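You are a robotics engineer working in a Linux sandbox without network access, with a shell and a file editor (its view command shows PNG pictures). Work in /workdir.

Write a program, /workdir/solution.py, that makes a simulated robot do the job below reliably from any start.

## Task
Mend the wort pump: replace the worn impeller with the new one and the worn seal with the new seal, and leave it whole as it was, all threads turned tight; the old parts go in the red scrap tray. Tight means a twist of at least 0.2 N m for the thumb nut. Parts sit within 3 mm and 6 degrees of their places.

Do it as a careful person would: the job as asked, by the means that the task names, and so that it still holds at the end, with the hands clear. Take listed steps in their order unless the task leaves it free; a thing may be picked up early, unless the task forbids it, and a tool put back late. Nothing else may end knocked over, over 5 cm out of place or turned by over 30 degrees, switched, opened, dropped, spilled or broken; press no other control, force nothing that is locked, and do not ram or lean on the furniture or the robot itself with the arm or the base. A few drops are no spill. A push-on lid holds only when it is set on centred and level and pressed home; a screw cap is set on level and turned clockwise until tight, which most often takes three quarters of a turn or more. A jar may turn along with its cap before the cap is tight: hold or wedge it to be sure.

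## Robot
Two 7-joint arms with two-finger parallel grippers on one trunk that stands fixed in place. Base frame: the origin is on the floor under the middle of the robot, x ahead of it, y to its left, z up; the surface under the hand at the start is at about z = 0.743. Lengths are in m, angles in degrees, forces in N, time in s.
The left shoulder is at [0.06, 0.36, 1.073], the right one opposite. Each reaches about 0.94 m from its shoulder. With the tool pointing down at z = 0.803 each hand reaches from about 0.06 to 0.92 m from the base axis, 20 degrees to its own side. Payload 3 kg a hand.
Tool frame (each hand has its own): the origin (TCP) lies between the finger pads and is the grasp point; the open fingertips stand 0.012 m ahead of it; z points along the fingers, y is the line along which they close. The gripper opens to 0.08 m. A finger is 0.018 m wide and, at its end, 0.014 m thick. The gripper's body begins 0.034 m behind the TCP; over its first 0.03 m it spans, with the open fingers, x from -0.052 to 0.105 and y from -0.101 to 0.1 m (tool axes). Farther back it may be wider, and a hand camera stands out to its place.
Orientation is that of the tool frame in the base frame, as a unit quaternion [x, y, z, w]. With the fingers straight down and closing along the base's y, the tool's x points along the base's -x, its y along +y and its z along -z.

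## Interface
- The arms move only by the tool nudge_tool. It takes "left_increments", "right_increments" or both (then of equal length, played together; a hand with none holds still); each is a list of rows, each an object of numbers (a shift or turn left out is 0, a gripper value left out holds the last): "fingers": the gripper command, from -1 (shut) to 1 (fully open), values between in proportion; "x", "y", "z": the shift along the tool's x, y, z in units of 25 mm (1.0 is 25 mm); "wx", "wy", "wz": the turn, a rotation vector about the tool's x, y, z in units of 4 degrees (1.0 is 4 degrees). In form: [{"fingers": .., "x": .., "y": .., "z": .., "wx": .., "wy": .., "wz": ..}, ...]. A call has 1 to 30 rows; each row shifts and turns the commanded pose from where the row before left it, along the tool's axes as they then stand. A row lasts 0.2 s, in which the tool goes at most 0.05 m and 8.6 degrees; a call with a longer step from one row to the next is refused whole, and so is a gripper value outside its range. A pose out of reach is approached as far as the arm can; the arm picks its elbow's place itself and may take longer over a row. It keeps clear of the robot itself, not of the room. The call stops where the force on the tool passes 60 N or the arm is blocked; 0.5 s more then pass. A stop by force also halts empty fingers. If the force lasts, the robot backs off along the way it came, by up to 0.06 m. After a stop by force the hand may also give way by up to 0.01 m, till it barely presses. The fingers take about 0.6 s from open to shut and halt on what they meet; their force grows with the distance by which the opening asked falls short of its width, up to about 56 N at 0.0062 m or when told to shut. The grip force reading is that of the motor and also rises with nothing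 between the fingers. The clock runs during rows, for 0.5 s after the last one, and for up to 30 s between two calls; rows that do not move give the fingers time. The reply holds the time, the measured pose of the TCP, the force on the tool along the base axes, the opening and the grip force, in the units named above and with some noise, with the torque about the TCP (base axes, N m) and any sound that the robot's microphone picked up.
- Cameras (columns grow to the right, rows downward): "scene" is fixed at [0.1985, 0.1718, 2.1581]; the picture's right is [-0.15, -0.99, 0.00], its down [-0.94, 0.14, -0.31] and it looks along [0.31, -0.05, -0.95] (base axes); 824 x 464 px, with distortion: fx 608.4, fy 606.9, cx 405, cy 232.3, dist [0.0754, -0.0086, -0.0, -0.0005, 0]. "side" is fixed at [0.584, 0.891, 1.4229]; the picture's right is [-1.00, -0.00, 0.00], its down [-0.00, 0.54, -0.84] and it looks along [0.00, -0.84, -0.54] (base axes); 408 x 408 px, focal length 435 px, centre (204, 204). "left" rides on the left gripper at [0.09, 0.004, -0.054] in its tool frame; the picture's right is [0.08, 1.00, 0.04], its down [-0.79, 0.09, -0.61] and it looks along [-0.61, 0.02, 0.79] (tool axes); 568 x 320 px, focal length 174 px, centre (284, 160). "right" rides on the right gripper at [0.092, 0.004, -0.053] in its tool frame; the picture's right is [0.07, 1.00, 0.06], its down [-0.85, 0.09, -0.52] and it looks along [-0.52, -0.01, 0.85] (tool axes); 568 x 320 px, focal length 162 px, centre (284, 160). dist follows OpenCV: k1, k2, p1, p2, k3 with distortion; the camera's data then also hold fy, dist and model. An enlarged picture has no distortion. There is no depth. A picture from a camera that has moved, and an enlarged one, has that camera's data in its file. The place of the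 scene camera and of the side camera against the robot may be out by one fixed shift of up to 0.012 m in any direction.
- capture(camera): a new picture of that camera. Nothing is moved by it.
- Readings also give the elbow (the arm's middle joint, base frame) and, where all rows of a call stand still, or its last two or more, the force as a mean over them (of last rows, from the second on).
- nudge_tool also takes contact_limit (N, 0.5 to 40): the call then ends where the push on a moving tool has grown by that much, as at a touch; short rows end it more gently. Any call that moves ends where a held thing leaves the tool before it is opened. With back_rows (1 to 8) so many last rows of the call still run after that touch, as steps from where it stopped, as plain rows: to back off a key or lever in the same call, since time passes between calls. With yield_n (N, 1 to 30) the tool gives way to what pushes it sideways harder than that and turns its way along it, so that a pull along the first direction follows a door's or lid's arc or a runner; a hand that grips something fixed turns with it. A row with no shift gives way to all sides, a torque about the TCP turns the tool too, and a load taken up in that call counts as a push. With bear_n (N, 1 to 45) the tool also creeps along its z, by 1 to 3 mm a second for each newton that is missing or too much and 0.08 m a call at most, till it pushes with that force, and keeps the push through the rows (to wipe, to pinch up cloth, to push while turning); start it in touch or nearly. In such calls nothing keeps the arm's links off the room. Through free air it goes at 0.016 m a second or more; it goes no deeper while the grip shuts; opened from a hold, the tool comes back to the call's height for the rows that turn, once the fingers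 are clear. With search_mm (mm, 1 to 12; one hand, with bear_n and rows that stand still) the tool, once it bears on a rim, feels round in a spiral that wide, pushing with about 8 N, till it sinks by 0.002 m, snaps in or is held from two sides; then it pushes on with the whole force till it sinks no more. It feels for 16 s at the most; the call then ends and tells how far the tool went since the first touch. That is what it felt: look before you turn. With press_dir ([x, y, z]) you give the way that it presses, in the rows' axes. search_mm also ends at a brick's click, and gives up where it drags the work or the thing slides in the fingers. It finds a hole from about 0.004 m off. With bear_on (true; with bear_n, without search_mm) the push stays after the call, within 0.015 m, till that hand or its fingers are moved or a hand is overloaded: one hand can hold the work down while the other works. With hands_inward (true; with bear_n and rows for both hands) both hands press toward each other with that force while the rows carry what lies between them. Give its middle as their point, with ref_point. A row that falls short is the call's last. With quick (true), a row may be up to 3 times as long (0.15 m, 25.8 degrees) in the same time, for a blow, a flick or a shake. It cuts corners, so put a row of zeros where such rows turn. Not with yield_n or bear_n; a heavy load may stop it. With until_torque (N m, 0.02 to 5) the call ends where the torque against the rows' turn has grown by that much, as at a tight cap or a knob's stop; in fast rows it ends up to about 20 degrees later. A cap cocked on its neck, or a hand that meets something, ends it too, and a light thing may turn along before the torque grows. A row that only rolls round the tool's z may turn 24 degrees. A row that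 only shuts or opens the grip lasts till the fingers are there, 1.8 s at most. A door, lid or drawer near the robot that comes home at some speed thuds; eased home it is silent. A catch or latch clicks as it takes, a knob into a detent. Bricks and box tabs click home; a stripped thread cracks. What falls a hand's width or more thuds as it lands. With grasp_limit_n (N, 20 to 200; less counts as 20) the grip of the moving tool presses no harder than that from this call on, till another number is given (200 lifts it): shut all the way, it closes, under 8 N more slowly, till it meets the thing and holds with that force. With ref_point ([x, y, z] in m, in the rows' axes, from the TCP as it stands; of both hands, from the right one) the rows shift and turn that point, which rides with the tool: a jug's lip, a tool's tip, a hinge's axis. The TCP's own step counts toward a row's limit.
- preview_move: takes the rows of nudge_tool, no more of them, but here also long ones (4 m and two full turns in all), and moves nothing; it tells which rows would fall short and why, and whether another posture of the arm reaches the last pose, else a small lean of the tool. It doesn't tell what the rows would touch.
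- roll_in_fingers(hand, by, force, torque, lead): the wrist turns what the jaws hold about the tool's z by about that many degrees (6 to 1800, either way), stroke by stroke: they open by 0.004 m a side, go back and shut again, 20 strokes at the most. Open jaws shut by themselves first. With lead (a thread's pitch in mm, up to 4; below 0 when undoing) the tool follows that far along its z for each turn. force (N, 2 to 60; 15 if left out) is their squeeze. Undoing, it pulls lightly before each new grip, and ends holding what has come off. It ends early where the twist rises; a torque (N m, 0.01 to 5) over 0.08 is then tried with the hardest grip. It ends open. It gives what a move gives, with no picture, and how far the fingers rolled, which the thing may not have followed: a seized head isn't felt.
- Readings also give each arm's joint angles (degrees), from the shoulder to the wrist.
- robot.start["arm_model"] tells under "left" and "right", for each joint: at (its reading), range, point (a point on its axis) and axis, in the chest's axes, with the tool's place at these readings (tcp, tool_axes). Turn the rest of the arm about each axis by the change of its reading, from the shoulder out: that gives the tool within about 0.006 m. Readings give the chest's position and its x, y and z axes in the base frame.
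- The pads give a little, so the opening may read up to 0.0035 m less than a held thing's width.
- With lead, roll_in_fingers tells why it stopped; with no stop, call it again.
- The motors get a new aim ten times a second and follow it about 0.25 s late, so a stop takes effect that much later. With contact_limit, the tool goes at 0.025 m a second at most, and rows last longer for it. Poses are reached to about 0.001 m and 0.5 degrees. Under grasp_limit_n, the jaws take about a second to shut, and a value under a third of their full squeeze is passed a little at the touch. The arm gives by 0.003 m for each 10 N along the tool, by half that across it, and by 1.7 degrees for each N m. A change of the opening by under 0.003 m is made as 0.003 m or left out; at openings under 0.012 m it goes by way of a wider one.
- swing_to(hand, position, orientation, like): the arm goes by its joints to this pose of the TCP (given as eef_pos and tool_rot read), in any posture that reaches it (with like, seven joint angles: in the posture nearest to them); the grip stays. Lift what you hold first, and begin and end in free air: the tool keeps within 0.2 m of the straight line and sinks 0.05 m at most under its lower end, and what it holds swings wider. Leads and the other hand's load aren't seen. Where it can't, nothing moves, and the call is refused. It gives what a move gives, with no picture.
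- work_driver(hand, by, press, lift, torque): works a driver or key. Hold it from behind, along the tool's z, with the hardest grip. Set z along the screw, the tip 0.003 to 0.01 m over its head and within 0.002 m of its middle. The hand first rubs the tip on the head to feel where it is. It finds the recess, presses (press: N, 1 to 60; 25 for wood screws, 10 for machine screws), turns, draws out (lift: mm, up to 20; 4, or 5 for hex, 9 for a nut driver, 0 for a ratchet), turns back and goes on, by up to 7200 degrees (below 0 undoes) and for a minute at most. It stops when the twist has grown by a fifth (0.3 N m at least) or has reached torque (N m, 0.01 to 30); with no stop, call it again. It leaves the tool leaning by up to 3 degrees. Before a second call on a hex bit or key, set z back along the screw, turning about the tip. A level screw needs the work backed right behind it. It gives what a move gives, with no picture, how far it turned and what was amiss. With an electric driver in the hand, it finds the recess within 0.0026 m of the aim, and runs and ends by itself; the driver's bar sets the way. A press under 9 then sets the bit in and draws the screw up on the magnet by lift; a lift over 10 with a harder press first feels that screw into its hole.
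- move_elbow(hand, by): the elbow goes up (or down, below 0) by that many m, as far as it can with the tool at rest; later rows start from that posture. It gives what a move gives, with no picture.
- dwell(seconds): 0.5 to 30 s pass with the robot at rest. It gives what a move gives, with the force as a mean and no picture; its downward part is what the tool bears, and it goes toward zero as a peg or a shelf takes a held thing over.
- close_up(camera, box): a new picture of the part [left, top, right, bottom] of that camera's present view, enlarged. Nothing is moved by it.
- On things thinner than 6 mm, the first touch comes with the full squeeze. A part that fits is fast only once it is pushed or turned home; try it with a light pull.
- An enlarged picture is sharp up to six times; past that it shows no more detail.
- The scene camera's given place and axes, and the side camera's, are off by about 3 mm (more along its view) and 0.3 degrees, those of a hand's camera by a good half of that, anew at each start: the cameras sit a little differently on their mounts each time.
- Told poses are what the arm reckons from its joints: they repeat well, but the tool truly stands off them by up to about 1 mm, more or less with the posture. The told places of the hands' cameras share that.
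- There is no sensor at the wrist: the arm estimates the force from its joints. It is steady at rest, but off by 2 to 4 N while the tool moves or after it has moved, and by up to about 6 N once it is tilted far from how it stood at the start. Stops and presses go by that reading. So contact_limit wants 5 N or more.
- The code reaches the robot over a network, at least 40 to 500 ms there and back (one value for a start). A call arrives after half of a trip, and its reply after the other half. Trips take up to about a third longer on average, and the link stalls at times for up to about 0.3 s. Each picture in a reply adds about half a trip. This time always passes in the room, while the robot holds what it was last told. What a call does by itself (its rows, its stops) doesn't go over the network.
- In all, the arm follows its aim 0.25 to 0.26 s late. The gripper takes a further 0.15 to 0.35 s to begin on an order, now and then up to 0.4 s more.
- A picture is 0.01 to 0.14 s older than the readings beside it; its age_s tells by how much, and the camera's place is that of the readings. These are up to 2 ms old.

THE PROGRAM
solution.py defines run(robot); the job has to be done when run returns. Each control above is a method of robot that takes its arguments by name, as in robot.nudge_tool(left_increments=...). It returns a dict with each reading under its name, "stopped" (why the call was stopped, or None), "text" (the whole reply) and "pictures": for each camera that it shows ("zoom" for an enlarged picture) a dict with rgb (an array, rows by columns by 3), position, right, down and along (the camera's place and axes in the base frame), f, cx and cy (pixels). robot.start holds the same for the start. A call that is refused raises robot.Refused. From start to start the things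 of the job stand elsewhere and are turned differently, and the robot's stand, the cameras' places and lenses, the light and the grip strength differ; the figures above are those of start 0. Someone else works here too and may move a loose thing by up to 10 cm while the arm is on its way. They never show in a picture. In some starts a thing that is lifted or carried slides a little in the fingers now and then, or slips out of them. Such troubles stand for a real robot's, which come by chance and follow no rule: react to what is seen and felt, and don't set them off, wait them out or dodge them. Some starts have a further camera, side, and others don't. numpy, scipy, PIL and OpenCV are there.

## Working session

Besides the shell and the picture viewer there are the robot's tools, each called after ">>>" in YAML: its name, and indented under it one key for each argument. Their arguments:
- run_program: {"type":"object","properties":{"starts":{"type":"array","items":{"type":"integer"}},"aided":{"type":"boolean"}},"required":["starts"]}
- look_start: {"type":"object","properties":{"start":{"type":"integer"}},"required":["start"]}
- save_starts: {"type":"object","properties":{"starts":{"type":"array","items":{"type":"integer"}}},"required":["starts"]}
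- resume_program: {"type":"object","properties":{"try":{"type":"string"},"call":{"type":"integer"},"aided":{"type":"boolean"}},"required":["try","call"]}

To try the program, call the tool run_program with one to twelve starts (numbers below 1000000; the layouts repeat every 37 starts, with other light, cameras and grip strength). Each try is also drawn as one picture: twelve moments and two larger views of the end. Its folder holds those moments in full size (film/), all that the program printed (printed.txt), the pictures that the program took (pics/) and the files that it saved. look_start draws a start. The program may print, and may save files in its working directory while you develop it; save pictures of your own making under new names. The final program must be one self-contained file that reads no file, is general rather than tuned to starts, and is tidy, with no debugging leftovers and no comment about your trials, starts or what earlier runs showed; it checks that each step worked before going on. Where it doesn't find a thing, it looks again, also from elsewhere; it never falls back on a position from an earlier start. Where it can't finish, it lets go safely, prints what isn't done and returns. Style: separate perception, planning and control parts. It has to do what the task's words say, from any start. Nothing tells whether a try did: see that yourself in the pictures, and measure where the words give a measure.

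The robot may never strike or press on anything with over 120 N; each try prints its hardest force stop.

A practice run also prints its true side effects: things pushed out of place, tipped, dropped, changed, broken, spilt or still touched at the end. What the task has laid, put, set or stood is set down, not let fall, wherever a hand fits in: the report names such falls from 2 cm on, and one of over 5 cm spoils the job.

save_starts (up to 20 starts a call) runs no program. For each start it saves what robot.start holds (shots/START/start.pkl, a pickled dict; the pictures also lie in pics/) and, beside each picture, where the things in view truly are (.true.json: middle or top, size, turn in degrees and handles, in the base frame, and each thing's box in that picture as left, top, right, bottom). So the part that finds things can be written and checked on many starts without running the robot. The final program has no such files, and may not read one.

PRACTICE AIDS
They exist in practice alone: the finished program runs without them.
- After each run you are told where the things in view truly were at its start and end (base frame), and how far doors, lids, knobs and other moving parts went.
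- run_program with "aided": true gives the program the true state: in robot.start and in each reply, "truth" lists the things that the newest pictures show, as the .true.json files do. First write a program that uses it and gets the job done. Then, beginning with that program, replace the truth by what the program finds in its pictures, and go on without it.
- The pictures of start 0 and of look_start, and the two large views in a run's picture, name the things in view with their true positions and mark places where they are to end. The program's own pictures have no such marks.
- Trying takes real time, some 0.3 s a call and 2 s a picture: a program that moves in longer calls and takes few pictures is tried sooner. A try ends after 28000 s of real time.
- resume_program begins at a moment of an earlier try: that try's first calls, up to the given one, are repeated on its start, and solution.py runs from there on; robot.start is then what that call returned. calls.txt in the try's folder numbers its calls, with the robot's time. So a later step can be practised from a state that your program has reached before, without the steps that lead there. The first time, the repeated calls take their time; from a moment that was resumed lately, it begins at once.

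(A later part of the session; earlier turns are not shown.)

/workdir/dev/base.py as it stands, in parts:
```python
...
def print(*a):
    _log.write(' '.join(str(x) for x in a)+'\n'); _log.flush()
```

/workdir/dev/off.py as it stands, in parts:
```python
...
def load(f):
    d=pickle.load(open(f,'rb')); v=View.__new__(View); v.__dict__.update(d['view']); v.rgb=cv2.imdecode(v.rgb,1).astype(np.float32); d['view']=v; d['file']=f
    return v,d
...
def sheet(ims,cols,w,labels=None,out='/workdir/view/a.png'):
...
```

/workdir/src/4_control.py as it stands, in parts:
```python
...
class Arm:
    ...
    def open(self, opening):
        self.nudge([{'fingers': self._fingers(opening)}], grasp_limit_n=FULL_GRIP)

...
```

```bash
cd /workdir && cat src/3_plan.py src/4_control.py
```

```text
# ======================================================================================================
# Planning
# ======================================================================================================

ARM_SPAN, WRIST_BACK, WRIST_ASIDE = 0.713, 0.207, 0.088
YAW_RANGE = {'left': (-190, 100), 'right': (-100, 190)}     # from the bearing of the hand off its shoulder

# The hand as balls (x, y, z, radius) in its tool frame: palm, plug, camera with its bracket, and neck.
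HAND_BALLS = np.array([(x, y, -0.052, 0.018) for x in (-0.008, 0.008) for y in np.linspace(-0.084, 0.084, 9)]
                      + [(-0.032, 0, -0.075, 0.02), (0.089, 0, -0.062, 0.027), (0.05, 0, -0.085, 0.02),
                         (0, 0, -0.13, 0.055), (0, 0, -0.2, 0.06)])


class Bench:
    """What is known of the table and the things on it. Obstacles are posts: upright cylinders (x, y, top, radius)."""

    def __init__(self, pump, tray, parts, spots, clutter):
        self.pump, self.tray, self.parts = pump, tray, parts
        self.spots = spots          # places on the table, well inside its edges
        self.clutter = clutter      # posts of the things that are no part of the job

    @property
    def table_z(self):
        return self.pump.foot[2]

    def posts(self, without=None):
        pump, tray = self.pump, self.tray
        posts = [(*pump.axis(STUD_Z), FLANGE_R * pump.scale), (*pump.axis(0.012), PLATE_R * pump.scale)]
        along, across = (tray.length / 2 - 0.003) * heading(tray.yaw), (tray.width / 2 - 0.003) * heading(tray.yaw + 90)
        for wall, run in ((along, across), (-along, across), (across, along), (-across, along)):
            posts += [(*at(tray.middle + wall + share * run, self.table_z + TRAY_H), 0.004)
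                      for share in np.linspace(-1, 1, 15)]
        for part in self.parts:
            if part is not without and part.kind is COVER:
                posts += [(*part.top, INLET_R * part.scale), (*part.top - 0.036 * part.scale * UP, part.radius)]
            elif part is not without:
                posts.append((*part.top, part.radius))
        return np.vstack([posts, self.clutter])


class Hold:
    """How a part sits in a hand."""

    def __init__(self, part, pose):
        self.part, self.pose = part, pose
        self.offset, self.axis, self.yaw = part.top - pose.pos, part.axis, part.yaw

    def pose_for(self, top, yaw):
        """The hand pose with this yaw that brings the part's top there."""
        turn = Rotation.from_euler('z', yaw - self.pose.yaw, degrees=True)
        return Pose(top - turn.apply(self.offset), yaw, self.pose.lean)

    def placed(self, pose):
        """The part's top, axis and yaw with the hand at this pose."""
        turn = tool_axes(pose) @ tool_axes(self.pose).T
        return pose.pos + turn @ self.offset, turn @ self.axis, self.yaw + pose.yaw - self.pose.yaw

    def balls(self, pose):
        """Balls round the part's lower rim."""
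        rim = self.placed(pose)[0] - (self.part.height - 0.005) * UP
        rim = rim + (self.part.radius - 0.005) * heading(np.arange(0, 360, 30))
        return np.column_stack([rim, np.full(len(rim), 0.005)])


class Reach:
    """Where one arm can go and what room it takes."""

    def __init__(self, side, shoulder):
        self.side, self.shoulder = side, shoulder

    def wrist(self, pose):
        along = tool_axes(pose)[:, 2]
        neck = pose.pos - WRIST_BACK * along
        inward = self.shoulder - neck
        return neck + WRIST_ASIDE * unit(inward - (inward @ along) * along)

    def slack(self, pose):
        """How much farther the arm could stretch."""
        return ARM_SPAN - np.linalg.norm(self.wrist(pose) - self.shoulder)

    def yaws(self, point, period, phase=0.0):
        """The yaws, whole periods from phase, that the wrist can take at this point."""
        low, high = bearing(point - self.shoulder) + np.array(YAW_RANGE[self.side])
        return np.arange(low + (phase - low) % period, high, period)

    def strain(self, pose):
        """From 0 with the wrist in the middle of its turn to 1 at either end."""
        low, high = YAW_RANGE[self.side]
        return abs(2 * (pose.yaw - bearing(pose.pos - self.shoulder)) - low - high) / (high - low)

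    def nearest(self, pose):
        """The pose drawn level toward the shoulder until it is in reach."""
        return shifted(pose, 1.05 * min(self.slack(pose), 0) * heading(bearing(pose.pos - self.shoulder)))

    def balls(self, pose, opening=None, hold=None):
        """The hand and wrist as balls in the base frame; with the fingers if an opening is given, and with the load."""
        local = HAND_BALLS
        if opening is not None:
            local = np.vstack([local] + [[(0, sign * (opening / 2 + 0.008), 0.002, 0.01),
                                          (0, sign * (opening / 2 + 0.015), -0.022, 0.013)] for sign in (-1, 1)])
        wrist = self.wrist(pose)
        bulge = wrist + 0.075 * heading(bearing(wrist - self.shoulder) + 90)
        balls = [np.column_stack([pose.pos + local[:, :3] @ tool_axes(pose).T, local[:, 3]]),
                 [(*wrist, 0.06), (*bulge, 0.058)]]
        return np.vstack(balls + ([hold.balls(pose)] if hold else []))

    def rest(self):
        """A pose beside the work, out of the scene camera's way."""
        return Pose(self.shoulder + [0.22, 0.24 * np.sign(self.shoulder[1]), 0.05], 0.0, 0.0)


def gap(balls, posts):
    """The least distance between any ball and any post; below 0 where they overlap."""
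    out = apart(balls[:, None], posts) - posts[:, 3]
    up = balls[:, None, 2] - posts[:, 2]
    distance = np.where((out > 0) & (up > 0), np.hypot(out, up), np.maximum(out, up))
    return float((distance - balls[:, None, 3]).min())


def best_pose(reach, poses, posts, opening, hold=None, cost=None, enough=0.025):
    """Of the poses in reach and clear of the posts, the one with enough room and the least cost; else None."""
    cost = cost or reach.strain
    rated = [(gap(reach.balls(pose, opening, hold), posts), pose) for pose in poses if reach.slack(pose) >= 0]
    rated = [(min(room, enough) - 0.01 * cost(pose), pose) for room, pose in rated if room > 0.002]
    return max(rated, key=lambda entry: entry[0])[1] if rated else None


def plan_path(reach, start, goal, bench, hold=None):
    """The corners of a way up, across and down, no higher than is needed to clear everything."""
    posts = bench.posts(without=hold and hold.part)
    hang = max(FINGERTIP, hold.part.height - hold.offset[2] if hold else 0)
    lowest = max(start.pos[2], goal.pos[2])
    if apart(start.pos, goal.pos) > 0.03:
        lowest = max(lowest, bench.table_z + 0.09 + hang)
    for z in np.arange(lowest, max(lowest, bench.table_z + 0.27 + hang) + 0.01, 0.01):
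        over = [reach.nearest(pose._replace(pos=at(pose.pos, z))) for pose in (start, goal)]
        if all(gap(reach.balls(pose, 0.05, hold), posts) > 0.018 for pose in line(*over, 0.02, 12)[:-1]):
            break
    return over + [goal]


def opening_for(part):
    return 0.02 if part.kind is SEAL else part.grip_width + 0.018


def grip_poses(reach, part, lean):
    """The ways to take an upright part: a seal by its wall, an impeller by two vane tips, the others by the top."""
    point = part.top - part.grip_depth * UP
    if part.kind is SEAL:
        wall = part.radius - part.grip_width / 2
        return [Pose(point + wall * heading(yaw + quarter), yaw, lean)
                for yaw in reach.yaws(point, 15) for quarter in (-90, 90)]
    period, phase = (60, part.yaw + 90) if part.kind is IMPELLER else (15, part.yaw)
    return [Pose(point, yaw, lean) for yaw in reach.yaws(point, period, phase)]


def plan_grip(reaches, part, bench, cost=None):
    """Which arm takes a part off the table, and how: upright if it can be, and by the first arm if that can."""
    posts = bench.posts(without=part)
    for lean in (0, 12, 22, 32, 42):
        for reach in reaches:
            poses = [pose for signed in {lean, -lean} for pose in grip_poses(reach, part, signed)]
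            pose = best_pose(reach, poses, posts, opening_for(part), cost=cost)
            if pose:
                return reach, pose
    raise Trouble(f'no hand can get at the {part.name}')


def plan_spot(reaches, part, bench):
    """A roomy place on the table, near the pump, where all these arms can easily take the part."""
    posts = bench.posts(without=part)
    room = (apart(bench.spots[:, None], posts) - posts[:, 3]).min(axis=1) - part.radius
    distance = np.array([apart(bench.spots, reach.shoulder) for reach in reaches])
    slack = np.minimum(ARM_SPAN + WRIST_ASIDE - 0.01 - distance, distance - 0.28).min(axis=0)
    merit = np.minimum(room, 0.085) + 0.5 * np.minimum(slack, 0.1) - 0.15 * apart(bench.spots, bench.pump.foot)
    merit[(room < 0.015) | (slack < 0.04)] = -np.inf
    if not np.isfinite(merit).any():
        raise Trouble(f'no room to put the {part.name} down')
    return at(bench.spots[merit.argmax()], bench.table_z)


def plan_set_down(reach, hold, places, bench, opening):
    """The hand pose that stands the held part on one of these places, with little turning; else None."""
    poses = [hold.pose_for(place + hold.part.height * UP, yaw)
             for place in places for yaw in reach.yaws(place, 15, hold.pose.yaw)]
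    return best_pose(reach, poses, bench.posts(without=hold.part), opening, hold,
                     cost=lambda pose: abs(pose.yaw - hold.pose.yaw) / 360, enough=0.015)


def tray_places(tray):
    """Places in either half of the tray."""
    return [tray.middle + along * tray.length * heading(tray.yaw) + across * heading(tray.yaw + 90)
            for along in (-0.24, 0.24) for across in (0, -0.009, 0.009)]


def plan_strokes(reach, nut, bench):
    """The lean, and the lowest and highest yaw, for turning a nut on its stud.

    The strokes end where the fingers have room to open beside the inlet.
    """
    posts = bench.posts(without=nut)
    radial = bearing(nut.top - bench.pump.foot)
    yaws = reach.yaws(nut.top, 5)
    can_open = np.abs(wrap(yaws - radial, 180)) <= 52
    options = []
    for lean in (0, 4, -4, 7, -7, 10, -10, 13, -13, 16, -16):
        poses = [Pose(nut.top - nut.grip_depth * UP, yaw, lean) for yaw in yaws]
        runs, count = ndimage.label([reach.slack(raised(pose, 0.02)) >= 0 and gap(reach.balls(pose), posts) > 0.003
                                     for pose in poses])
        ends = [yaws[(runs == run + 1) & can_open] for run in range(count)]
        options += [(np.ptp(end) - 5 * abs(lean), lean, end[0], end[-1]) for end in ends if len(end) > 8]
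        if options and max(options)[0] > 170:
            break
    if not options:
        raise Trouble(f'the {nut.name} is out of reach')
    return max(options)[1:]


# ======================================================================================================
# Control
# ======================================================================================================

FULL_GRIP = 200
TOUCH = 7       # the push that counts as a touch, in N


class Link:
    """Passes calls to the robot and keeps the newest readings."""

    def __init__(self, robot):
        self.robot, self.readings = robot, dict(robot.start)

    def call(self, name, **arguments):
        try:
            reply = getattr(self.robot, name)(**arguments)
        except self.robot.Refused as refusal:
            raise Trouble(f'{name} was refused: {refusal}') from refusal
        self.readings.update(reply)
        return reply


class Arm:
    """Moves one hand. Rows add to the commanded pose, which is not read out, so it is tracked here as the aim."""

    def __init__(self, link, side):
        self.link, self.side = link, side
        chest = np.array(link.readings['chest position'])
        self.reach = Reach(side, chest + link.readings['arm_model'][side]['point'][0])
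        self.hold = None
        self._free_moves = 1
        self.take_aim()

    def _read(self, name):
        return np.array(self.link.readings[f'{self.side}_{name}'], float)

    pos = property(lambda self: self._read('eef_pos'))
    axes = property(lambda self: Rotation.from_quat(self._read('tool_rot')).as_matrix())
    width = property(lambda self: float(self._read('width')))
    force = property(lambda self: self._read('ft_force'))
    twist = property(lambda self: self._read('torque')[2])

    @property
    def pose(self):
        """The measured pose; the last joint tells which whole turn the yaw is in."""
        axes = self.axes
        roll = self._read('joint angles')[6] * (1 if self.side == 'left' else -1)
        rough = bearing(self.pos - self.reach.shoulder) + roll
        return Pose(self.pos, rough + wrap(bearing(axes[:, 1]) - 90 - rough), np.degrees(np.arcsin(-axes[2, 0])))

    def take_aim(self):
        """Reckon the next move from where the hand is measured to be."""
        self.aim, self._aim_axes = self.pose, self.axes
        if abs(self.aim.lean) < 2:
            self.aim = self.aim._replace(lean=0.0)

    def _trim_aim(self):
        """In free air the hand stands at its aim, give or take friction: average that out over the moves."""
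        error = self.pos - self.aim.pos
        self._free_moves = 1 if np.linalg.norm(error) > 0.002 else min(self._free_moves + 1, 8)
        turn = Rotation.from_matrix(self._aim_axes.T @ self.axes).as_rotvec()
        self.aim = shifted(self.aim, error / self._free_moves)
        self._aim_axes = self._aim_axes @ Rotation.from_rotvec(turn / self._free_moves).as_matrix()

    def nudge(self, rows, **options):
        return self.link.call('nudge_tool', **{f'{self.side}_increments': rows}, **options)['stopped']

    def follow(self, poses, opening=None, **limits):
        """Go through the poses, a row each. Returns why the hand stopped short, or None."""
        for first in range(0, len(poses), 30):
            rows, pos, axes = [], self.aim.pos, self._aim_axes
            for pose in poses[first:first + 30]:
                shift = axes.T @ (pose.pos - pos) / 0.025
                turn = Rotation.from_matrix(axes.T @ tool_axes(pose)).as_rotvec(degrees=True) / 4
                rows.append(dict(zip(('x', 'y', 'z', 'wx', 'wy', 'wz'), np.round([*shift, *turn], 6).tolist())))
                pos, axes = pose.pos, tool_axes(pose)
            if opening is not None:
                rows[0]['fingers'] = self._fingers(opening)
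            stopped = self.nudge(rows, **limits)
            if stopped and "row's line" in stopped and np.linalg.norm(pos - self.aim.pos) > 0.001:
                way = unit(pos - self.aim.pos)
                self.aim = shifted(self.aim, way * (way @ (self.pos - self.aim.pos)))
            elif stopped:
                self.take_aim()
                self._free_moves = 0
            if stopped:
                return stopped
            self.aim, self._aim_axes = pose, axes
        return None

    def move(self, pose, step=0.01, turn=8, **options):
        return self.follow(line(self.aim, pose, step, turn), **options)

    def fly(self, corners, opening=None):
        """Go quickly through free air from corner to corner."""
        poses = []
        for start, end in zip([self.aim] + corners, corners):
            poses += line(start, end, 0.04 if end.pos[2] > start.pos[2] - 0.001 else 0.03, 8)
        stopped = self.follow(poses, opening)
        if stopped:
            raise Trouble(f'the {self.side} hand was stopped on its way: {stopped}')
        self._trim_aim()

    def creep(self, pose, limit=TOUCH):
        """Go slowly toward the pose. Returns whether something was met."""
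        return bool(self.move(pose, step=0.004, contact_limit=limit))

    def roll(self, yaw, rise=0.0, **limits):
        """Turn about the vertical, rising evenly. Returns why the hand stopped short, or None."""
        end = raised(self.aim, rise)._replace(yaw=yaw)
        if self.aim.lean:
            return self.move(end, **limits)
        return self.follow([self.aim] + line(self.aim, end, 0.01, 22.5), **limits)

    def push(self, depth):
        """Aim this far below the present aim (above it if negative). Returns how far the hand stays behind."""
        self.move(raised(self.aim, -depth), step=0.003)
        return abs(self.pos[2] - self.aim.pos[2])

    def ease(self):
        """Stop pushing or pulling."""
        self.move(self.aim._replace(pos=at(self.aim.pos, self.pos[2])))

    def feel_for_hole(self, force, reach_mm):
        """Bear down and feel round in a spiral until the held part sinks."""
        down = -self.axes[2]
        self.nudge([{'x': 0.0}] * 2, bear_n=force, search_mm=reach_mm, press_dir=down.tolist())
        self.take_aim()
        self._free_moves = 0

    @staticmethod
    def _fingers(opening):
        return float(np.clip(opening / 0.04 - 1, -1, 1))

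    def open(self, opening):
        self.nudge([{'fingers': self._fingers(opening)}], grasp_limit_n=FULL_GRIP)

    def shut(self, force=FULL_GRIP):
        """Returns the width of what is held."""
        self.nudge([{'fingers': -1.0}], grasp_limit_n=force)
        return self.width


class Camera:
    """Takes pictures with the scene camera, or with the one on an arm's hand."""

    def __init__(self, link, name, arm=None):
        self.link, self.name, self.arm = link, name, arm
        self.error = np.zeros(3)        # true place less told place; of a hand's camera, in tool axes
        self._first = View(link.robot.start['pictures'][name])
        self._first_frame = self._frame()

    def _frame(self):
        return (self.arm.pos, self.arm.axes) if self.arm else (np.zeros(3), np.eye(3))

    def _view(self, picture):
        pos, axes = self._frame()
        return View(picture, axes @ self.error, (pos, axes, self.arm.width) if self.arm else None)

    def whole(self):
        return self._view(self.link.call('capture', camera=self.name)['pictures'][self.name])

    def close(self, point, radius):
        """An enlarged view of what lies within radius of the point."""
        (pos, axes), (first_pos, first_axes) = self._frame(), self._first_frame
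        point = first_pos + first_axes @ axes.T @ (point - pos)
        size = np.array(self._first.rgb.shape[1::-1])
        half = np.minimum(max(radius * self._first.focal[0] / max(self._first.depth(point), 0.01), size[1] / 12), size / 2)
        middle = np.clip(self._first.pixels(point), half, size - half)
        box = np.round([*(middle - half), *(middle + half)]).astype(int).tolist()
        return self._view(self.link.call('close_up', camera=self.name, box=box)['pictures']['zoom'])
```

```bash
cd /workdir && cat dev/devhead.py dev/c1.py dev/off.py; cat dev/pr.sh
```

```text
# ---- development only
import pickle, builtins
np.set_printoptions(suppress=True, precision=4, linewidth=200)
_log = open('log.txt', 'w')
def log(*a):
    _log.write(' '.join(str(x) for x in a) + '\n'); _log.flush()
TRUTH = {}; FRESH = set(); CALLS = [0]
def note(rep):
    tr = rep.get('truth')
    if tr:
        if isinstance(tr, dict): tr = tr.get('things', [])
        new = {}
        for t in tr: new.setdefault(t['name'], []).append(t)
        TRUTH.update(new); FRESH.clear(); FRESH.update(new)
_call = Link.call
def call(self, name, **k):
    rep = _call(self, name, **k); note(rep); CALLS[0] += 1
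    return rep
Link.call = call
_n = [0]
def keep(tag, view, **extra):
    d = dict(view.__dict__); d['rgb'] = cv2.imencode('.png', view.rgb.astype(np.uint8))[1]
    pickle.dump(dict(view=d, truth={k: TRUTH[k] for k in TRUTH}, fresh=set(FRESH), call=CALLS[0], **extra), open('v%03d_%s.pkl' % (_n[0], tag.replace(' ', '_')), 'wb')); _n[0] += 1
def true_top(t):
    return np.array([*t['centre'][:2], t['foot_top_z'][1]])
def true_pump():
    nuts = np.array([t['centre'] for t in TRUTH['thumb nut']]); cv = TRUTH['pump cover'][0]
    table = TRUTH['new impeller'][0]['foot_top_z'][0]; k = (cv['foot_top_z'][1] - table) / COVER_Z
    foot = at((nuts - STUD_CIRCLE * k * heading(cv['yaw'] + STUD_ANGLES).mean(0)).mean(0), table)
    return Pump(foot, k, cv['yaw'])
def true_tray():
    t = TRUTH['scrap tray'][0]
    return Tray(np.array(t['top']), t['yaw'] + 90, t['size'][1], t['size'][0])
def run(robot):
    note(robot.start); link = Link(robot); arms = {s: Arm(link, s) for s in SIDES}
    cams = {s: Camera(link, s, arms[s]) for s in SIDES}; scene = Camera(link, 'scene')
    for s in SIDES:
        a = arms[s]; log(s, a.pose, a.link.readings[s+'_joint angles'])
        a.fly([a.reach.rest()], 0.08); log(s, a.pose, a.link.readings[s+'_joint angles'])
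        keep('open_' + s, cams[s].close(a.pos, 0.036))
        a.open(0.0); keep('shut_' + s, cams[s].close(a.pos, 0.016))
    keep('scene', scene.whole())
    pump = true_pump(); k = pump.scale
    imp = Part('new impeller', IMPELLER, k, true_top(TRUTH['new impeller'][0])); seal = Part('new seal', SEAL, k, true_top(TRUTH['new seal'][0]))
    parts = [imp, seal, Part('cover', COVER, k, pump.axis(COVER_Z))] + [Part('nut', NUT, k, p) for p in pump.studs(NUT_SEATED_Z)]
    keep('scene_pump', scene.close(pump.axis(0.17), 0.1)); keep('scene_imp', scene.close(imp.top, 0.1)); keep('scene_seal', scene.close(seal.top, 0.1))
    bench = Bench(pump, true_tray(), parts, None, np.zeros((0, 4)))
    order = sorted(SIDES, key=lambda s: apart(pump.studs(0), arms[s].reach.shoulder).max())
    a = arms[order[0]]
    for nut in parts[3:]:
        try: log('strokes', a.side, plan_strokes(a.reach, nut, bench))
        except Trouble as t: log(t)
    yaws = a.reach.yaws(pump.foot, 120, pump.outlet + 60)
    for yaw in sorted(yaws, reverse=a.side == 'left'):
        a.fly(plan_path(a.reach, a.aim, a.reach.nearest(Pose(pump.axis(COVER_Z) + 0.07 * UP, yaw, 0)), bench), 0.08)
        keep('pump', cams[a.side].close(pump.axis(NUT_SEATED_Z), 0.065)); log('pump', a.pose, a.aim, a.force)
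    for part in (seal, imp):
        try: reach, pose = plan_grip([arms[s].reach for s in order], part, bench)
        except Trouble as t: log(t); continue
        if reach.side != a.side:
            a.fly(plan_path(a.reach, a.aim, a.reach.rest(), bench)); a = arms[reach.side]
        a.fly(plan_path(reach, a.aim, reach.nearest(raised(pose, 0.06)), bench), opening_for(part))
        keep(part.name, cams[a.side].close(part.top, 0.05)); keep('wide', cams[a.side].whole()); log(part.name, a.side, a.pose, a.aim, a.force, gap(reach.balls(pose, opening_for(part)), bench.posts(part)))
import glob,pickle,sys,os,time,json
import numpy as np, cv2
np.set_printoptions(suppress=True,precision=4,linewidth=200)
exec(''.join(open(f).read() for f in sorted(glob.glob('/workdir/src/*.py'))))
def load(f):
    d=pickle.load(open(f,'rb')); v=View.__new__(View); v.__dict__.update(d['view']); v.rgb=cv2.imdecode(v.rgb,1).astype(np.float32); d['view']=v; d['file']=f
    return v,d
def files(tag,runs='*'): return sorted(glob.glob(f'/workdir/runs/{runs}/v[0-9][0-9][0-9]_{tag}.pkl'))
def true_top(t): return np.array([*t['centre'][:2], t['foot_top_z'][1]])
def true_pump(T):
    nuts=np.array([t['centre'] for t in T['thumb nut']]); cv=T['pump cover'][0]
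    table=T['new impeller'][0]['foot_top_z'][0]; k=(cv['foot_top_z'][1]-table)/COVER_Z
    if len(nuts)==3: foot=at((nuts-STUD_CIRCLE*k*heading(cv['yaw']+STUD_ANGLES).mean(0)).mean(0),table)
    else: foot=at(cv['centre']-0.006*k*heading(cv['yaw']),table)
    return Pump(foot,k,cv['yaw'])
def run_pump(f): return true_pump(pickle.load(open(sorted(glob.glob(os.path.dirname(f)+'/v*_scene.pkl'))[0],'rb'))['truth'])
def name(f): return f.split('/')[-2].replace('_start','s')+'/'+f.split('/')[-1][1:4]
def sheet(ims,cols,w,labels=None,out='/workdir/view/a.png'):
    o=[]
    for i,im in enumerate(ims):
        im=np.clip(im,0,255).astype(np.uint8)
        if im.ndim==2: im=np.dstack([im]*3)
        im=cv2.resize(im[:,:,::-1],(w,int(im.shape[0]*w/im.shape[1])),interpolation=cv2.INTER_AREA if w<im.shape[1] else cv2.INTER_CUBIC)
        if labels: cv2.putText(im,str(labels[i]),(3,12),0,0.4,(0,255,255),1)
        o.append(im)
    rows=[]
    for i in range(0,len(o),cols):
        r=o[i:i+cols]; h=max(x.shape[0] for x in r)
        rows.append(np.hstack([np.pad(x,((0,h-x.shape[0]),(0,0),(0,0))) for x in r]+[np.zeros((h,w,3),np.uint8)]*(cols-len(r))))
    cv2.imwrite(out,np.vstack(rows))
def ortho(v,c,half,step):
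    g=np.arange(-half,half+step/2,step); P=c+np.stack(np.meshgrid(g,g,[0.],indexing='ij'),-1)[:,:,0]
    u=v.pixels(P).astype(np.float32); return cv2.remap(v.rgb,u[...,0],u[...,1],cv2.INTER_LINEAR)
def dots(im,v,P,col=(0,255,0)):
    for u in v.pixels(np.reshape(P,(-1,3))): 
        if 0<=u[0]<im.shape[1]-.5 and 0<=u[1]<im.shape[0]-.5: cv2.circle(im,(int(round(u[0])),int(round(u[1]))),1,col,-1)
    return im
def crop(v,P,size=400,gamma=0.7):
    u=v.pixels(P); m=(u.min(0)+u.max(0))/2; h=min(np.ptp(u,axis=0).max()*0.62,300); s=size/(2*h)
    im=cv2.warpAffine(255*(v.rgb/255)**gamma,np.array([[s,0,size/2-s*m[0]],[0,s,size/2-s*m[1]]]),(size,size),flags=cv2.INTER_CUBIC)
    for q,ok in zip((u-m)*s+size/2,v.shows(P)): cv2.circle(im,(int(round(q[0])),int(round(q[1]))),1,(0,255,0) if ok else (255,0,0),-1)
    return im
r=${1:-$(ls -d runs/* | tail -1)}; echo $r; cat $r/log.txt | sed 's/ e=\[[^]]*\]//; s/\[0.063, 0.063, 0.005\]//; s/\[0.048, 0.048, 0.045\]//; s/stop=None//; s/stopped in row//; s/(left hand)://; s/   */ /g' | cut -c1-190
```

View /workdir/start0/pics/000_side.png

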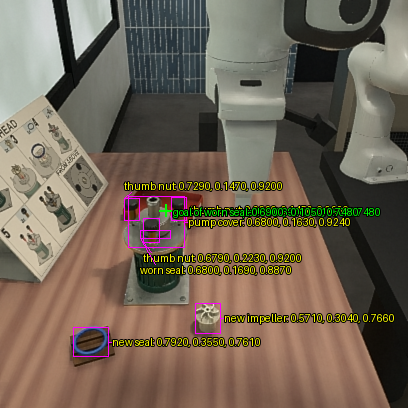

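```bash
cd /workdir && ls shots/0 shots/0/pics; python3 -c "
import json
d=json.load(open('shots/0/pics/000_scene.true.json'))
for t in (d if isinstance(d,list) else d.get('things')): print(json.dumps(t))
print([k for k in d] if isinstance(d,dict) else '')
"; ls runs | tail -30; nproc; free -g
```

```text
shots/0:
pics
start.pkl

shots/0/pics:
000_left.json
000_left.png
000_left.true.json
000_right.json
000_right.png
000_right.true.json
000_scene.json
000_scene.png
000_scene.true.json
000_side.json
000_side.png
000_side.true.json
{"name": "new impeller", "centre": [0.571, 0.304, 0.766], "size": [0.048, 0.048, 0.045], "yaw": 157.0, "tilt": 0, "foot_top_z": [0.743, 0.789], "box": [314, 258, 335, 279]}
{"name": "new seal", "centre": [0.792, 0.355, 0.761], "size": [0.063, 0.063, 0.005], "yaw": -165.0, "tilt": 0, "foot_top_z": [0.759, 0.764], "box": [282, 175, 309, 200]}
{"name": "pump cover", "centre": [0.68, 0.163, 0.924], "size": [0.14, 0.118, 0.07], "yaw": -89.0, "tilt": 0, "foot_top_z": [0.889, 0.959], "box": [345, 176, 409, 223]}
{"name": "thumb nut", "centre": [0.729, 0.147, 0.92], "size": [0.029, 0.029, 0.043], "yaw": 138.0, "tilt": 0, "foot_top_z": [0.898, 0.942], "box": [373, 163, 387, 180]}
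{"name": "thumb nut", "centre": [0.679, 0.223, 0.92], "size": [0.029, 0.029, 0.043], "yaw": -109.0, "tilt": 0, "foot_top_z": [0.899, 0.942], "box": [341, 189, 355, 205]}
{"name": "thumb nut", "centre": [0.632, 0.145, 0.92], "size": [0.029, 0.029, 0.043], "yaw": 109.0, "tilt": 0, "foot_top_z": [0.898, 0.941], "box": [380, 204, 394, 221]}
{"name": "worn seal", "centre": [0.68, 0.169, 0.887], "size": [0.063, 0.063, 0.005], "yaw": -89.0, "tilt": 0, "foot_top_z": [0.884, 0.889]}
{"name": "scrap tray", "top": [0.69, -0.105, 0.748], "size": [0.133, 0.185], "yaw": -106.0}
['time_s', 'things']
014_start0
015_start0
016_start0
017_start0
018_start0
020_start0
021_start0
022_start0
023_start0
024_start0
025_start0
026_start0
027_start0
028_start0
031_start21
031_start27
031_start31
031_start4
032_start0
032_start1
032_start10
032_start12
032_start15
032_start2
032_start3
032_start5
032_start6
032_start7
032_start8
032_start9
2
               total        used        free      shared  buff/cache   available
Mem:               3           0           3           0           0           3
Swap:              0           0           0
```

```bash
cd /workdir && cat dev/t8.py; echo ------; cat dev/reach.py; echo -----; cat dev/base2.py
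```

```text
exec(open('dev/dims.py').read())
ims=[];L=[];A=[]
for run in sorted(glob.glob('/workdir/runs/032*')):
    g=lambda t:sorted(glob.glob(run+f'/v[0-9][0-9][0-9]_{t}.pkl'))
    v,d=load(g('scene')[0]); P=true_pump(d['truth']); t0=time.time()
    C=pump_candidates(v); z=load(g('scene_pump')[0])[0]; t1=time.time()
    rough,knobs=measure_pump([z],C[0],0.008,0)
    V=[cal(f,load(f)[0]) for f in g('pump')]
    pump,knobs=measure_pump(V,rough,0.028,0.028); t2=time.time()
    err=fixed_camera_error(z,rough,pump); v.place=v.place+err
    tray=find_tray(v,pump); T=d['truth']['scrap tray'][0]
    o=[]
    for nm,kind,h,tag in (('new impeller',IMPELLER,0,'imp'),('new seal',SEAL,REST_H,'seal')):
        part=Part(nm,kind,pump.scale,None); q=load(g('scene_'+tag)[0])[0]; q.place=q.place+err; tt=true_top(d['truth'][nm][0]); t3=time.time()
        s=find_upright(q,part,at(tt,pump.foot[2]+h+part.height),0.15); t4=time.time(); o+=[((s.top-tt)*1000).round(0),round(float(s.support),2)]
        f=g(nm.replace(' ','_'))[0]; q,dd=load(f); cal(f,q); s=find_upright(q,part,at(tt,pump.foot[2]+h+part.height),0.03); o+=[((s.top-tt)*1000).round(1),round(float(s.support),2)]
        if tag=='imp': o.append(round(wrap(bearing(s.axes[:,0])-23-dd['truth'][nm][0]['yaw'],60),1))
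    A.append([*(pump.foot-P.foot),pump.axis(COVER_Z)[2]-P.axis(COVER_Z)[2],pump.scale-P.scale])
    print(run[-7:],len(C),(np.array(A[-1])*1000).round(1),(err*1000).round(0),'tray',((tray.middle-T['top'])*1000).round(0)[:2],round(wrap(tray.yaw-T['yaw']-90,180)),((np.array([tray.width,tray.length])-T['size'])*1000).round(0),*o)
    H=[old(run+'/pics/000_'+s) for s in SIDES]
    spots,posts=map_table([v]+H,pump); im=v.rgb.copy(); dots(im,v,spots)
    for p in posts: h=(p[2]-pump.foot[2])/0.3; dots(im,v,at(p,pump.foot[2]),(255*h,0,255*(1-h)))
    ims.append(im)
print(t1-t0,t2-t1,t4-t3,np.mean(A,0)*1000,np.std(A,0)*1000); sheet(ims[:9],3,640)
------
import pickle,json,numpy as np,glob,sys
np.set_printoptions(suppress=True,precision=3)
def things(s):
    T={}
    for f in sorted(glob.glob(f'shots/{s}/pics/*.true.json')):
        n={}
        for x in json.load(open(f))['things']: n.setdefault(x['name'],[]).append(x)
        for k in n:
            if len(n[k])>=len(T.get(k,[])): T[k]=n[k]
    return T
def lean(p,h,lim=0.715):
    S=np.array([0.06,0.36*h,1.073]); d=np.hypot(*(p[:2]-S[:2])); z=p[2]-S[2]
    for t in range(0,60):
        a=np.radians(t)
        w=np.array([d,z])-0.207*np.array([np.sin(a),-np.cos(a)])-0.088*np.array([np.cos(a),np.sin(a)])
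        if np.hypot(*w)<lim: return t
    return 99
if __name__=='__main__':
  for s in list(range(37))+[41,78,58,68]:
    T=things(s); z=T['new impeller'][0]['foot_top_z'][0]
    f=lambda p:'%2d/%2d'%(lean(np.array(p),1),lean(np.array(p),-1))
    c=T['pump cover'][0]['centre']
    print('%2d'%s,'nuts',[f(np.array(n['centre'])+[0,0,0.02]) for n in T['thumb nut']],'pump',f([*T['worn seal'][0]['centre']]) if 'worn seal' in T else f(c),'imp',f([*T['new impeller'][0]['centre'][:2],z+0.043]),'seal',f([*T['new seal'][0]['centre'][:2],z+0.03]),'tray',f([*T['scrap tray'][0]['top'][:2],z+0.04]), c if s in(4,41,78,21,58,31,68) else '',T['new impeller'][0]['centre'] if s in(4,41,78,21,58,31,68) else '',len(pickle.load(open(f'shots/{s}/start.pkl','rb'))['pictures']))
-----
from collections import namedtuple
Pose=namedtuple('Pose','pos yaw lean')
def tool_axes(yaw,lean=0.): return rz(yaw)@ry(-lean)@DOWN
class Arm:
    def __init__(s,b,side):
        s.b=b; s.side=side; s.yaw=0.; s.n=1; s.reaim()
        q=b.last[side+'_joint angles']; az=np.degrees(np.arctan2(s.pos[1]-(0.36 if side=='left' else -0.36),s.pos[0]-0.06))
        s.yaw=az+(q[6] if side=='left' else -q[6]); s.reaim()
    def rd(s,n): return s.b.last[s.side+'_'+n]
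    pos=property(lambda s:np.array(s.rd('eef_pos')))
    rot=property(lambda s:Rot.from_quat(s.rd('tool_rot')).as_matrix())
    width=property(lambda s:s.rd('width'))
    force=property(lambda s:np.array(s.rd('ft_force')))
    def reaim(s):
        s.aim,s.aim_rot=s.pos,s.rot
        y=np.degrees(np.arctan2(-s.aim_rot[0,1],s.aim_rot[1,1]))
        s.yaw=y+360*np.round((s.yaw-y)/360); s.lean=np.degrees(np.arcsin(-s.aim_rot[2,0]))
        if abs(s.lean)<1: s.lean=0.
    def play(s,poses,fingers=None,hold=0,**k):
        for i in range(0,len(poses),28):
            part=poses[i:i+28]; rows=[]; p0,R0=s.aim,s.aim_rot; first=p0
            for p,yaw,lean in part:
                R=tool_axes(yaw,lean)
                v=np.r_[R0.T@(p-p0)/0.025,Rot.from_matrix(R0.T@R).as_rotvec(degrees=True)/4]
                rows.append({n:round(float(x),6) for n,x in zip(('x','y','z','wx','wy','wz'),v)}); p0,R0=p,R
            if fingers is not None: rows[0]['fingers']=fw(fingers)
            rep=s.b.rows(s.side,rows+[{'x':0.}]*hold,**k)
            if rep['stopped']:
                if "row's line" in rep['stopped'] and np.allclose(R0,s.aim_rot,atol=1e-3):
                    d=p0-first; s.aim=first+d*((s.pos-first)@d)/(d@d)
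                else: s.reaim(); s.n=0
                return rep['stopped']
            s.aim,s.aim_rot,s.yaw,s.lean=p0,R0,yaw,lean
        if np.linalg.norm(s.force)<4.5 and np.linalg.norm(p0-first)>0.01:
            s.n=1 if np.linalg.norm(s.pos-s.aim)>0.002 else min(s.n+1,8)
            s.aim=s.aim+(s.pos-s.aim)/s.n
            s.aim_rot=s.aim_rot@Rot.from_rotvec(Rot.from_matrix(s.aim_rot.T@s.rot).as_rotvec()/s.n).as_matrix()
    def move(s,pos=None,yaw=None,lean=None,step=0.04,turn=8,**k):
        pos=s.aim if pos is None else np.array(pos,float); yaw=s.yaw if yaw is None else yaw; lean=s.lean if lean is None else lean
        n=max(1,int(np.ceil(max(np.linalg.norm(pos-s.aim)/step,np.hypot(yaw-s.yaw,lean-s.lean)/turn))))
        return s.play([Pose(s.aim+(pos-s.aim)*t,s.yaw+(yaw-s.yaw)*t,s.lean+(lean-s.lean)*t) for t in np.arange(1,n+1)/n],**k)
    def z(s,z,**k): return s.move([*s.aim[:2],z],**k)
    def grip(s,w,f=200): return s.b.grip(s.side,w,grasp_limit_n=f)
    def st(s,tag): s.b.st(s.side,tag+' err=%s'%((s.pos-s.aim)*1000).round(1))
    def hz(s,r=0.05,dz=0.01):
        p=s.b.cap(s.side); return s.b.zoom_at(s.side,p,s.pos-[0,0,dz],r)
def cen(b,n,i=0): return np.array(b.T[n][i]['centre'])
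```

```bash
cd /workdir && wc -l dev/e*.py && for i in 12 15 16 17 18; do echo "=== e$i"; cat dev/e$i.py; done | cut -c1-260
```

```text
   27 dev/e1.py
   15 dev/e10.py
   26 dev/e11.py
   27 dev/e12.py
   19 dev/e13.py
   24 dev/e14.py
   36 dev/e15.py
   25 dev/e16.py
   29 dev/e17.py
   18 dev/e18.py
    6 dev/e19.py
   22 dev/e2.py
   12 dev/e20.py
   43 dev/e3.py
   36 dev/e4.py
   41 dev/e5.py
   20 dev/e6.py
   22 dev/e7.py
   25 dev/e8.py
   27 dev/e9.py
  500 total
=== e12
def run(robot):
    b=Bot(robot); t0=time.time()
    H='left'
    side=b.cap('side')
    c=np.array([0.680,0.1692,0.0])
    def hz(r=0.05,dz=0.01):
        p=b.cap(H); b.zoom_at(H,p,b.pose(H)[0]-[0,0,dz],r)
    R=down(-90)
    for sq,v in ((0.003,0.010),(0.005,0.010),(0.002,0.006),(0.004,0.015),(0.003,0.015),(0.004,0.006)):
        b.st(H,f'at seal {sq} {v}')
        b.grip(H,0.0619-sq,grasp_limit_n=200); b.st(H,'grip'); tr(b,'worn seal')
        b.rows(H,[{'z':-0.24}]*2); b.st(H,'pull'); tr(b,'worn seal')
        n=int(np.ceil(0.017/v))
        b.rows(H,[{'z':-v/0.025}]*n+[{'fingers':-1}]); b.st(H,'pull'); tr(b,'worn seal')
        b.rows(H,[{'x':0}]*5); b.st(H,'wait'); tr(b,'worn seal')
        hz()
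        # put back
        if b.last['left_width']>0.01:
            s=np.array(b.T['worn seal'][0]['centre']); p=b.pose(H)[0]
            b.move(H,[c[0]+p[0]-s[0],c[1]+p[1]-s[1],0.9065],R,step=0.005)
        b.grip(H,0.074); tr(b,'worn seal')
        b.move(H,c+[0,0,0.8915],R,step=0.003,contact_limit=8); b.st(H,'down'); tr(b,'worn seal')
        b.grip(H,0.063); tr(b,'worn seal'); b.grip(H,0.074); tr(b,'worn seal')
        b.move(H,c+[0,0,0.92],R); b.grip(H,0.056)
        b.move(H,c+[0,0,0.895],R,step=0.002,contact_limit=15); b.st(H,'press'); tr(b,'worn seal')
        b.move(H,c+[0,0,0.91],R);b.grip(H,0.074)
        b.move(H,c+[0,0,0.8915],R,step=0.003,contact_limit=8)
=== e15
def u(a): return np.array([np.cos(np.radians(a)),np.sin(np.radians(a)),0])
def run(robot):
    b=Bot(robot); t0=time.time(); A=Arm(b,'left')
    c=np.array([0.680,0.1692,0.0]); N='worn seal'; out=-89
    A.z(0.93)
    for s,phi in ((0.019,135),(0.019,-135),(0.019,135),(0.019,-135)):
        print('=== ',s,phi)
        d=out+22; yaw=d+90-180
        A.move(c+[0,0,0.94],yaw,0,fingers=0.056); A.z(0.91,step=0.01)
        A.z(0.897,step=0.002); A.st('press'); tr(b,N)
        top=A.pos[2]-0.012
        if abs(top-0.8892)>0.001: break
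        A.z(top+0.016); A.grip(0.072)
        A.z(top-0.00525+0.012,step=0.003)
        A.grip(0,30)
        z=A.aim[2]
        A.z(z+0.011,step=0.005); A.move(A.aim+u(d)*0.006,step=0.005)
        A.grip(0.067); tr(b,N); A.move(A.aim+u(d)*(s-0.006+0.004),step=0.003);  A.st('pushed'); tr(b,N); A.move(A.aim-u(d)*0.002); A.z(0.94); tr(b,N); A.hz(0.08,0.05)
        w=c+u(d)*(s+0.029*np.cos(np.radians(phi))*0.94)+u(d+90)*0.029*np.sin(np.radians(phi))
        y2=(d+phi+90-(-90)+90)%180-90-90
        A.move(w+[0,0,0.93],y2,fingers=0.02); A.z(0.9065,step=0.003,contact_limit=7); A.st('at wall'); tr(b,N); A.hz()
        A.grip(0); A.st('wall'); tr(b,N)
        A.z(0.95,step=0.01); A.st('up'); tr(b,N); A.hz(0.07)
        if A.width<0.002: break
        # lay on the table, take it again and fit it
        A.move([0.55,0.0,0.95],0); A.z(0.79,step=0.02); 
        A.z(0.745,step=0.003,contact_limit=7);  zt=A.pos[2]
        A.z(zt+0.001); A.grip(0.02); tr(b,N); A.z(0.78)
        sc=cen(b,N); off=A.aim_rot[:,1]*0.029
        A.move([*(sc+off)[:2],0.77]); A.z(0.743+0.012+0.0012,step=0.003); A.grip(0)
        A.z(0.95,step=0.02); A.move(c+off+[0,0,0.95]); A.z(0.925,step=0.01); tr(b,N)
        e=c-cen(b,N)
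        if np.hypot(*e[:2])>0.01: break
        A.move(A.aim+[e[0],e[1],0])
        A.z(0.9205,step=0.001,contact_limit=6); tr(b,N)
        A.grip(0.012); tr(b,N); A.z(0.95,step=0.01); tr(b,N)
=== e16
def u(a): return np.array([np.cos(np.radians(a)),np.sin(np.radians(a)),0])
def run(robot):
    b=Bot(robot); t0=time.time(); A=Arm(b,'left'); side=b.cap('side')
    c=np.array([0.680,0.1692,0.0]); N='worn seal'; out=-89
    A.z(0.93)
    d=out+22; yaw=d+90-180
    A.move(c+[0,0,0.94],yaw,0,fingers=0.072); A.z(0.896,step=0.004)
    A.grip(0,30); z=A.aim[2]
    A.z(z+0.011,step=0.005); A.move(A.aim+u(d)*0.006,step=0.005)
    A.grip(0.067); A.move(A.aim+u(d)*0.015,step=0.003); A.move(A.aim-u(d)*0.002); A.z(0.94); b.cap('left'); tr(b,N)
    sc=cen(b,N); d=np.degrees(np.arctan2(*(sc-c)[1::-1])); phi=130
    w=sc+u(d)*(0.029*np.cos(np.radians(phi))*0.94)+u(d+90)*0.029*np.sin(np.radians(phi))
    y2=(d+phi+90-(-90)+90)%180-90-90
    A.move([w[0],w[1],0.93],y2,fingers=0.022); A.z(0.9065,step=0.003,contact_limit=7)
    A.grip(0); A.st('wall'); A.z(0.97,step=0.01)
    A.move([0.65,-0.09,0.97],-10); A.z(0.80,step=0.02); A.z(0.745,step=0.003,contact_limit=7); A.grip(0.02); tr(b,N); A.z(0.97)
    # new impeller
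    N='new impeller'; p=cen(b,N)
    A.move([p[0],p[1],0.97],-50,fingers=0.065); A.z(0.82,step=0.02); A.z(0.743+0.0452-0.0015,step=0.004,contact_limit=7); A.grip(0); A.st('imp'); tr(b,N); A.hz(0.06)
    A.z(0.98); A.move(c+[0,0,0.98],-89); A.z(0.955,step=0.01); A.st('over'); tr(b,N); A.hz(0.06,0.03)
    b.zoom_at('side',side,c+[0,0,0.91],0.05)
    for i in range(30):
        r=A.z(A.aim[2]-0.003,step=0.0015); A.st('in'); tr(b,N)
        if r or A.force[2]>45: break
    print(short(b.last))
=== e17
def u(a): return np.array([np.cos(np.radians(a)),np.sin(np.radians(a)),0])
def run(robot):
    b=Bot(robot); t0=time.time()
    b.rows('left',[{'z':-0.5}]*2); A=Arm(b,'left'); side=b.cap('side'); b.cap('scene')
    c=np.array([0.680,0.1692,0.0]); out=-89
    A.grip(0.058); A.z(0.97,step=0.01); tr(b,'new impeller')
    N='new seal'; sc=cen(b,N); off=np.array([0,0.029,0])
    A.move([*(sc+off)[:2],0.97],0,fingers=0.02); A.z(0.79,step=0.03); A.z(0.759+0.012+0.0012,step=0.003); A.grip(0); A.st('wall'); tr(b,N)
    A.z(0.96,step=0.02); A.move(c+off+[0,0,0.96]); A.z(0.925,step=0.01); tr(b,N); A.hz(0.07)
    e=c-cen(b,N); A.move(A.aim+[e[0],e[1],0])
    A.z(0.9205,step=0.001,contact_limit=6); A.st('release'); tr(b,N)
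    A.grip(0.012); tr(b,N); A.z(0.95,step=0.01); tr(b,N); A.hz(0.07,0.05)
    A.move(c+[0,0,0.94],-89,0,fingers=0.056); A.z(0.915,step=0.005)
    A.z(0.895,step=0.002); A.st('press'); tr(b,N); A.z(1.05)
    N='pump cover'; tr(b,N); cv=b.T[N][0]; p=cen(b,N)-u(cv['yaw'])*0.0063
    A.move([p[0],p[1],1.05],cv['yaw']-1,fingers=0.045); A.z(0.86); A.hz(0.1,0.08); A.z(0.813-0.016,step=0.005,contact_limit=7); A.grip(0); A.st('cover'); tr(b,N)
    A.z(1.02); A.move(c+[0,0,1.02],-90); A.z(0.975,step=0.01); A.st('over'); tr(b,N); A.hz(0.1,0.05)
    for i in range(12):
        r=A.z(A.aim[2]-0.004,step=0.002); A.st('in'); tr(b,N)
        if r or A.force[2]>12: break
    A.z(A.pos[2]); A.grip(0.045); A.z(1.03); tr(b,N); A.hz(0.1,0.1)
    # one nut
    N='thumb nut'; b.cap('scene'); tr(b,N)
    A.move([0.47,0.26,1.03],0); A.z(0.83); A.hz(0.06,0.05); A.z(0.743+0.0433-0.004,step=0.005); A.grip(0,40); A.st('nut'); A.hz(0.04)
    A.z(1.02); A.move([0.6793,0.2232,1.02],90); A.z(0.957,step=0.01); A.st('over'); A.hz(0.04,0.03);  tr(b,N)
    for i in range(8):
        r=A.z(A.aim[2]-0.003,step=0.0015); A.st('in')
        if r or A.force[2]>7: break
    tr(b,N);A.hz(0.04,0.03)
=== e18
def run(robot):
    b=Bot(robot); t0=time.time()
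    b.rows('left',[{'z':-0.196}]); A=Arm(b,'left'); N='thumb nut'
    def nut(): print('      ',max(b.T[N],key=lambda t:t['centre'][2]))
    A.n=8
    z=A.pos[2]
    for i in range(14):
        y1=-165
        A.z(z-0.002)
        r=A.move([*A.aim[:2],z-0.0027],y1,turn=22.5,until_torque=0.3); A.st('turned %.0f'%A.yaw); print('    ',max(b.T[N],key=lambda t:t['centre'][2])['yaw'],short(b.last))
        z=A.pos[2]
        if r: break
        A.z(z); A.grip(0.038); A.z(z+0.035); A.move(None,75,turn=23.5); A.z(z,step=0.012); A.grip(0,40)
    nut()
    A.grip(0)
    for i in range(25):
        A.move(None,A.yaw-1,hold=2); R=A.rot; A.st('cmd %.1f is %.1f'%(A.yaw,np.degrees(np.arctan2(-R[0,1],R[1,1])))); print('    ',max(b.T[N],key=lambda t:t['centre'][2])['yaw'],short(b.last))
    nut()
```

```bash
cd /workdir && sh dev/pr.sh runs/024_start0 2>/dev/null | tail -5; grep -v '^$' runs/024_start0/printed.txt | sed 's/   */ /g' | cut -c1-170 | tail -62 | head -40; cat dev/dims.py | head -30 | cut -c1-200
```

```text
[in err=[ 0.2 -0.6 22.9]] t=471.3 p=[0.6803 0.1685 0.906 ] F=[-18.7, 4.3, 42.2] T=[-0.23, -0.51, 0.27] w=0.0467 g=55.9 
 new impeller [0.681, 0.169, 0.885] 117.0 0 [0.863, 0.908]
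[in err=[ 0.4 -0.8 25.7]] t=472.5 p=[0.6805 0.1683 0.9058] F=[-13.8, 3.5, 48.5] T=[0.2, 2.36, 0.27] w=0.0467 g=55.8 
 new impeller [0.681, 0.169, 0.885] 117.0 0 [0.863, 0.908]
[]
exec(open('dev/off.py').read())
def finger_edges(opening):
    pad=[((0.0111,0.008,-0.004),(0.0106,0.0081,0.009)),((0.0079,0.0067,-0.0071),(-0.0061,0.0067,-0.0071))]
    return np.vstack([straight(*[(x,0.0003+s*(opening/2+y),z) for x,y,z in ends],(0,s,0),0.0007) for ends in pad for s in (-1,1)])
_cal={}
def cal(f,v):
    side='left' if v.hand[0][1]>0 else 'right'
    best=None
    for g in glob.glob(os.path.dirname(f)+'/*_open_*.pkl'):
        if g not in _cal:
            o=load(g)[0]; pos,axes,w=o.hand; o.hand=None
            sh=np.stack(np.meshgrid(*[np.linspace(-.006,.006,13)]*3),-1).reshape(-1,3)
            sc=contrast(o,lambda e:finger_edges(w),GREY,pos,axes,sh)
            p,_,sup=fit_frame([o],lambda e:finger_edges(w),GREY,pos+sh[sc.argmax()],axes,np.array([.005]*3+[1e-3]*3),0.0015)
            _cal[g]=((pos-p)@axes,o.axes@axes,sup)
        e=np.abs(_cal[g][1]-v.axes@v.hand[1]).max()
        if best is None or e<best[0]: best=(e,_cal[g][0])
    v.place=v.place+v.hand[1]@best[1]; return v
def rotz(a): return Rotation.from_euler('z',a,degrees=True).as_matrix()
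def refine(model,c,cases,tone,spread,its=4,reach=0.002,prior=0.002,show=8):
    """cases: (views,pos,axes,k)"""
    c0=c=np.array(c,float); spread=np.array(spread,float); sp=np.r_[spread[:3],np.radians(spread[3:])]
    sc=lambda e,k:e*np.array([k,1,1])[:,None]
    for it in range(its):
        H=np.diag(np.ones(len(c))/np.square(prior)); g=H@(c0-c); out=[]
        for views,pos,axes,k in cases:
            p,R,sup=fit_frame(views,lambda eye:sc(model(c,eye/k),k),tone,pos,axes,spread,reach); out.append((p,R,sup))
            A=[];B=[];r=[]
            for v in views:
                eye=(v.place-p)@R/k; e=carried(sc(model(c,eye),k),p,R); px,n,w,d=match_edges(v,e,tone,(0.002 if it<2 else 0.001)/v.pixel_size(p))
```

```bash
cd /workdir && ls runs/024_start0/pics runs/025_start0/pics runs/006_start0/pics 2>/dev/null | grep png | tr '\n' ' '; ls runs; python3 - <<'E'
exec(open('dev/off.py').read())
fs=[f for r in ('024','025') for f in sorted(glob.glob(f'runs/{r}_start0/pics/*zoom*.png'))]
print(len(fs))
sheet([cv2.imread(f)[:,:,::-1] for f in fs[-9:]],3,420,[f[5:8]+f[-13:] for f in fs[-9:]])
E
```

```text
173_side.png 174_scene.png 178_zoom.png 181_zoom.png 183_left.png 184_zoom.png 188_zoom.png 194_zoom.png 195_zoom.png 196_zoom.png 199_zoom.png 201_zoom.png 203_zoom.png 205_side.png 208_left.png 209_zoom.png 211_left.png 212_zoom.png 214_left.png 215_zoom.png 246_side.png 258_left.png 273_left.png 274_zoom.png 278_left.png 279_zoom.png 280_zoom.png 309_side.png 310_scene.png 320_left.png 321_zoom.png 326_left.png 327_zoom.png 335_left.png 336_zoom.png 342_left.png 343_zoom.png 359_left.png 360_zoom.png 361_scene.png 364_left.png 365_zoom.png 368_left.png 369_zoom.png 373_left.png 374_zoom.png 381_left.png 382_zoom.png 003_start0
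004_start0
005_start0
006_start0
007_start0
008_start0
009_start0
010_start0
011_start0
011_start1
011_start11
011_start2
011_start3
011_start9
012_start0
013_start0
014_start0
015_start0
016_start0
017_start0
018_start0
020_start0
021_start0
022_start0
023_start0
024_start0
025_start0
026_start0
027_start0
028_start0
031_start21
031_start27
031_start31
031_start4
032_start0
032_start1
032_start10
032_start12
032_start15
032_start2
032_start3
032_start5
032_start6
032_start7
032_start8
032_start9
12
```

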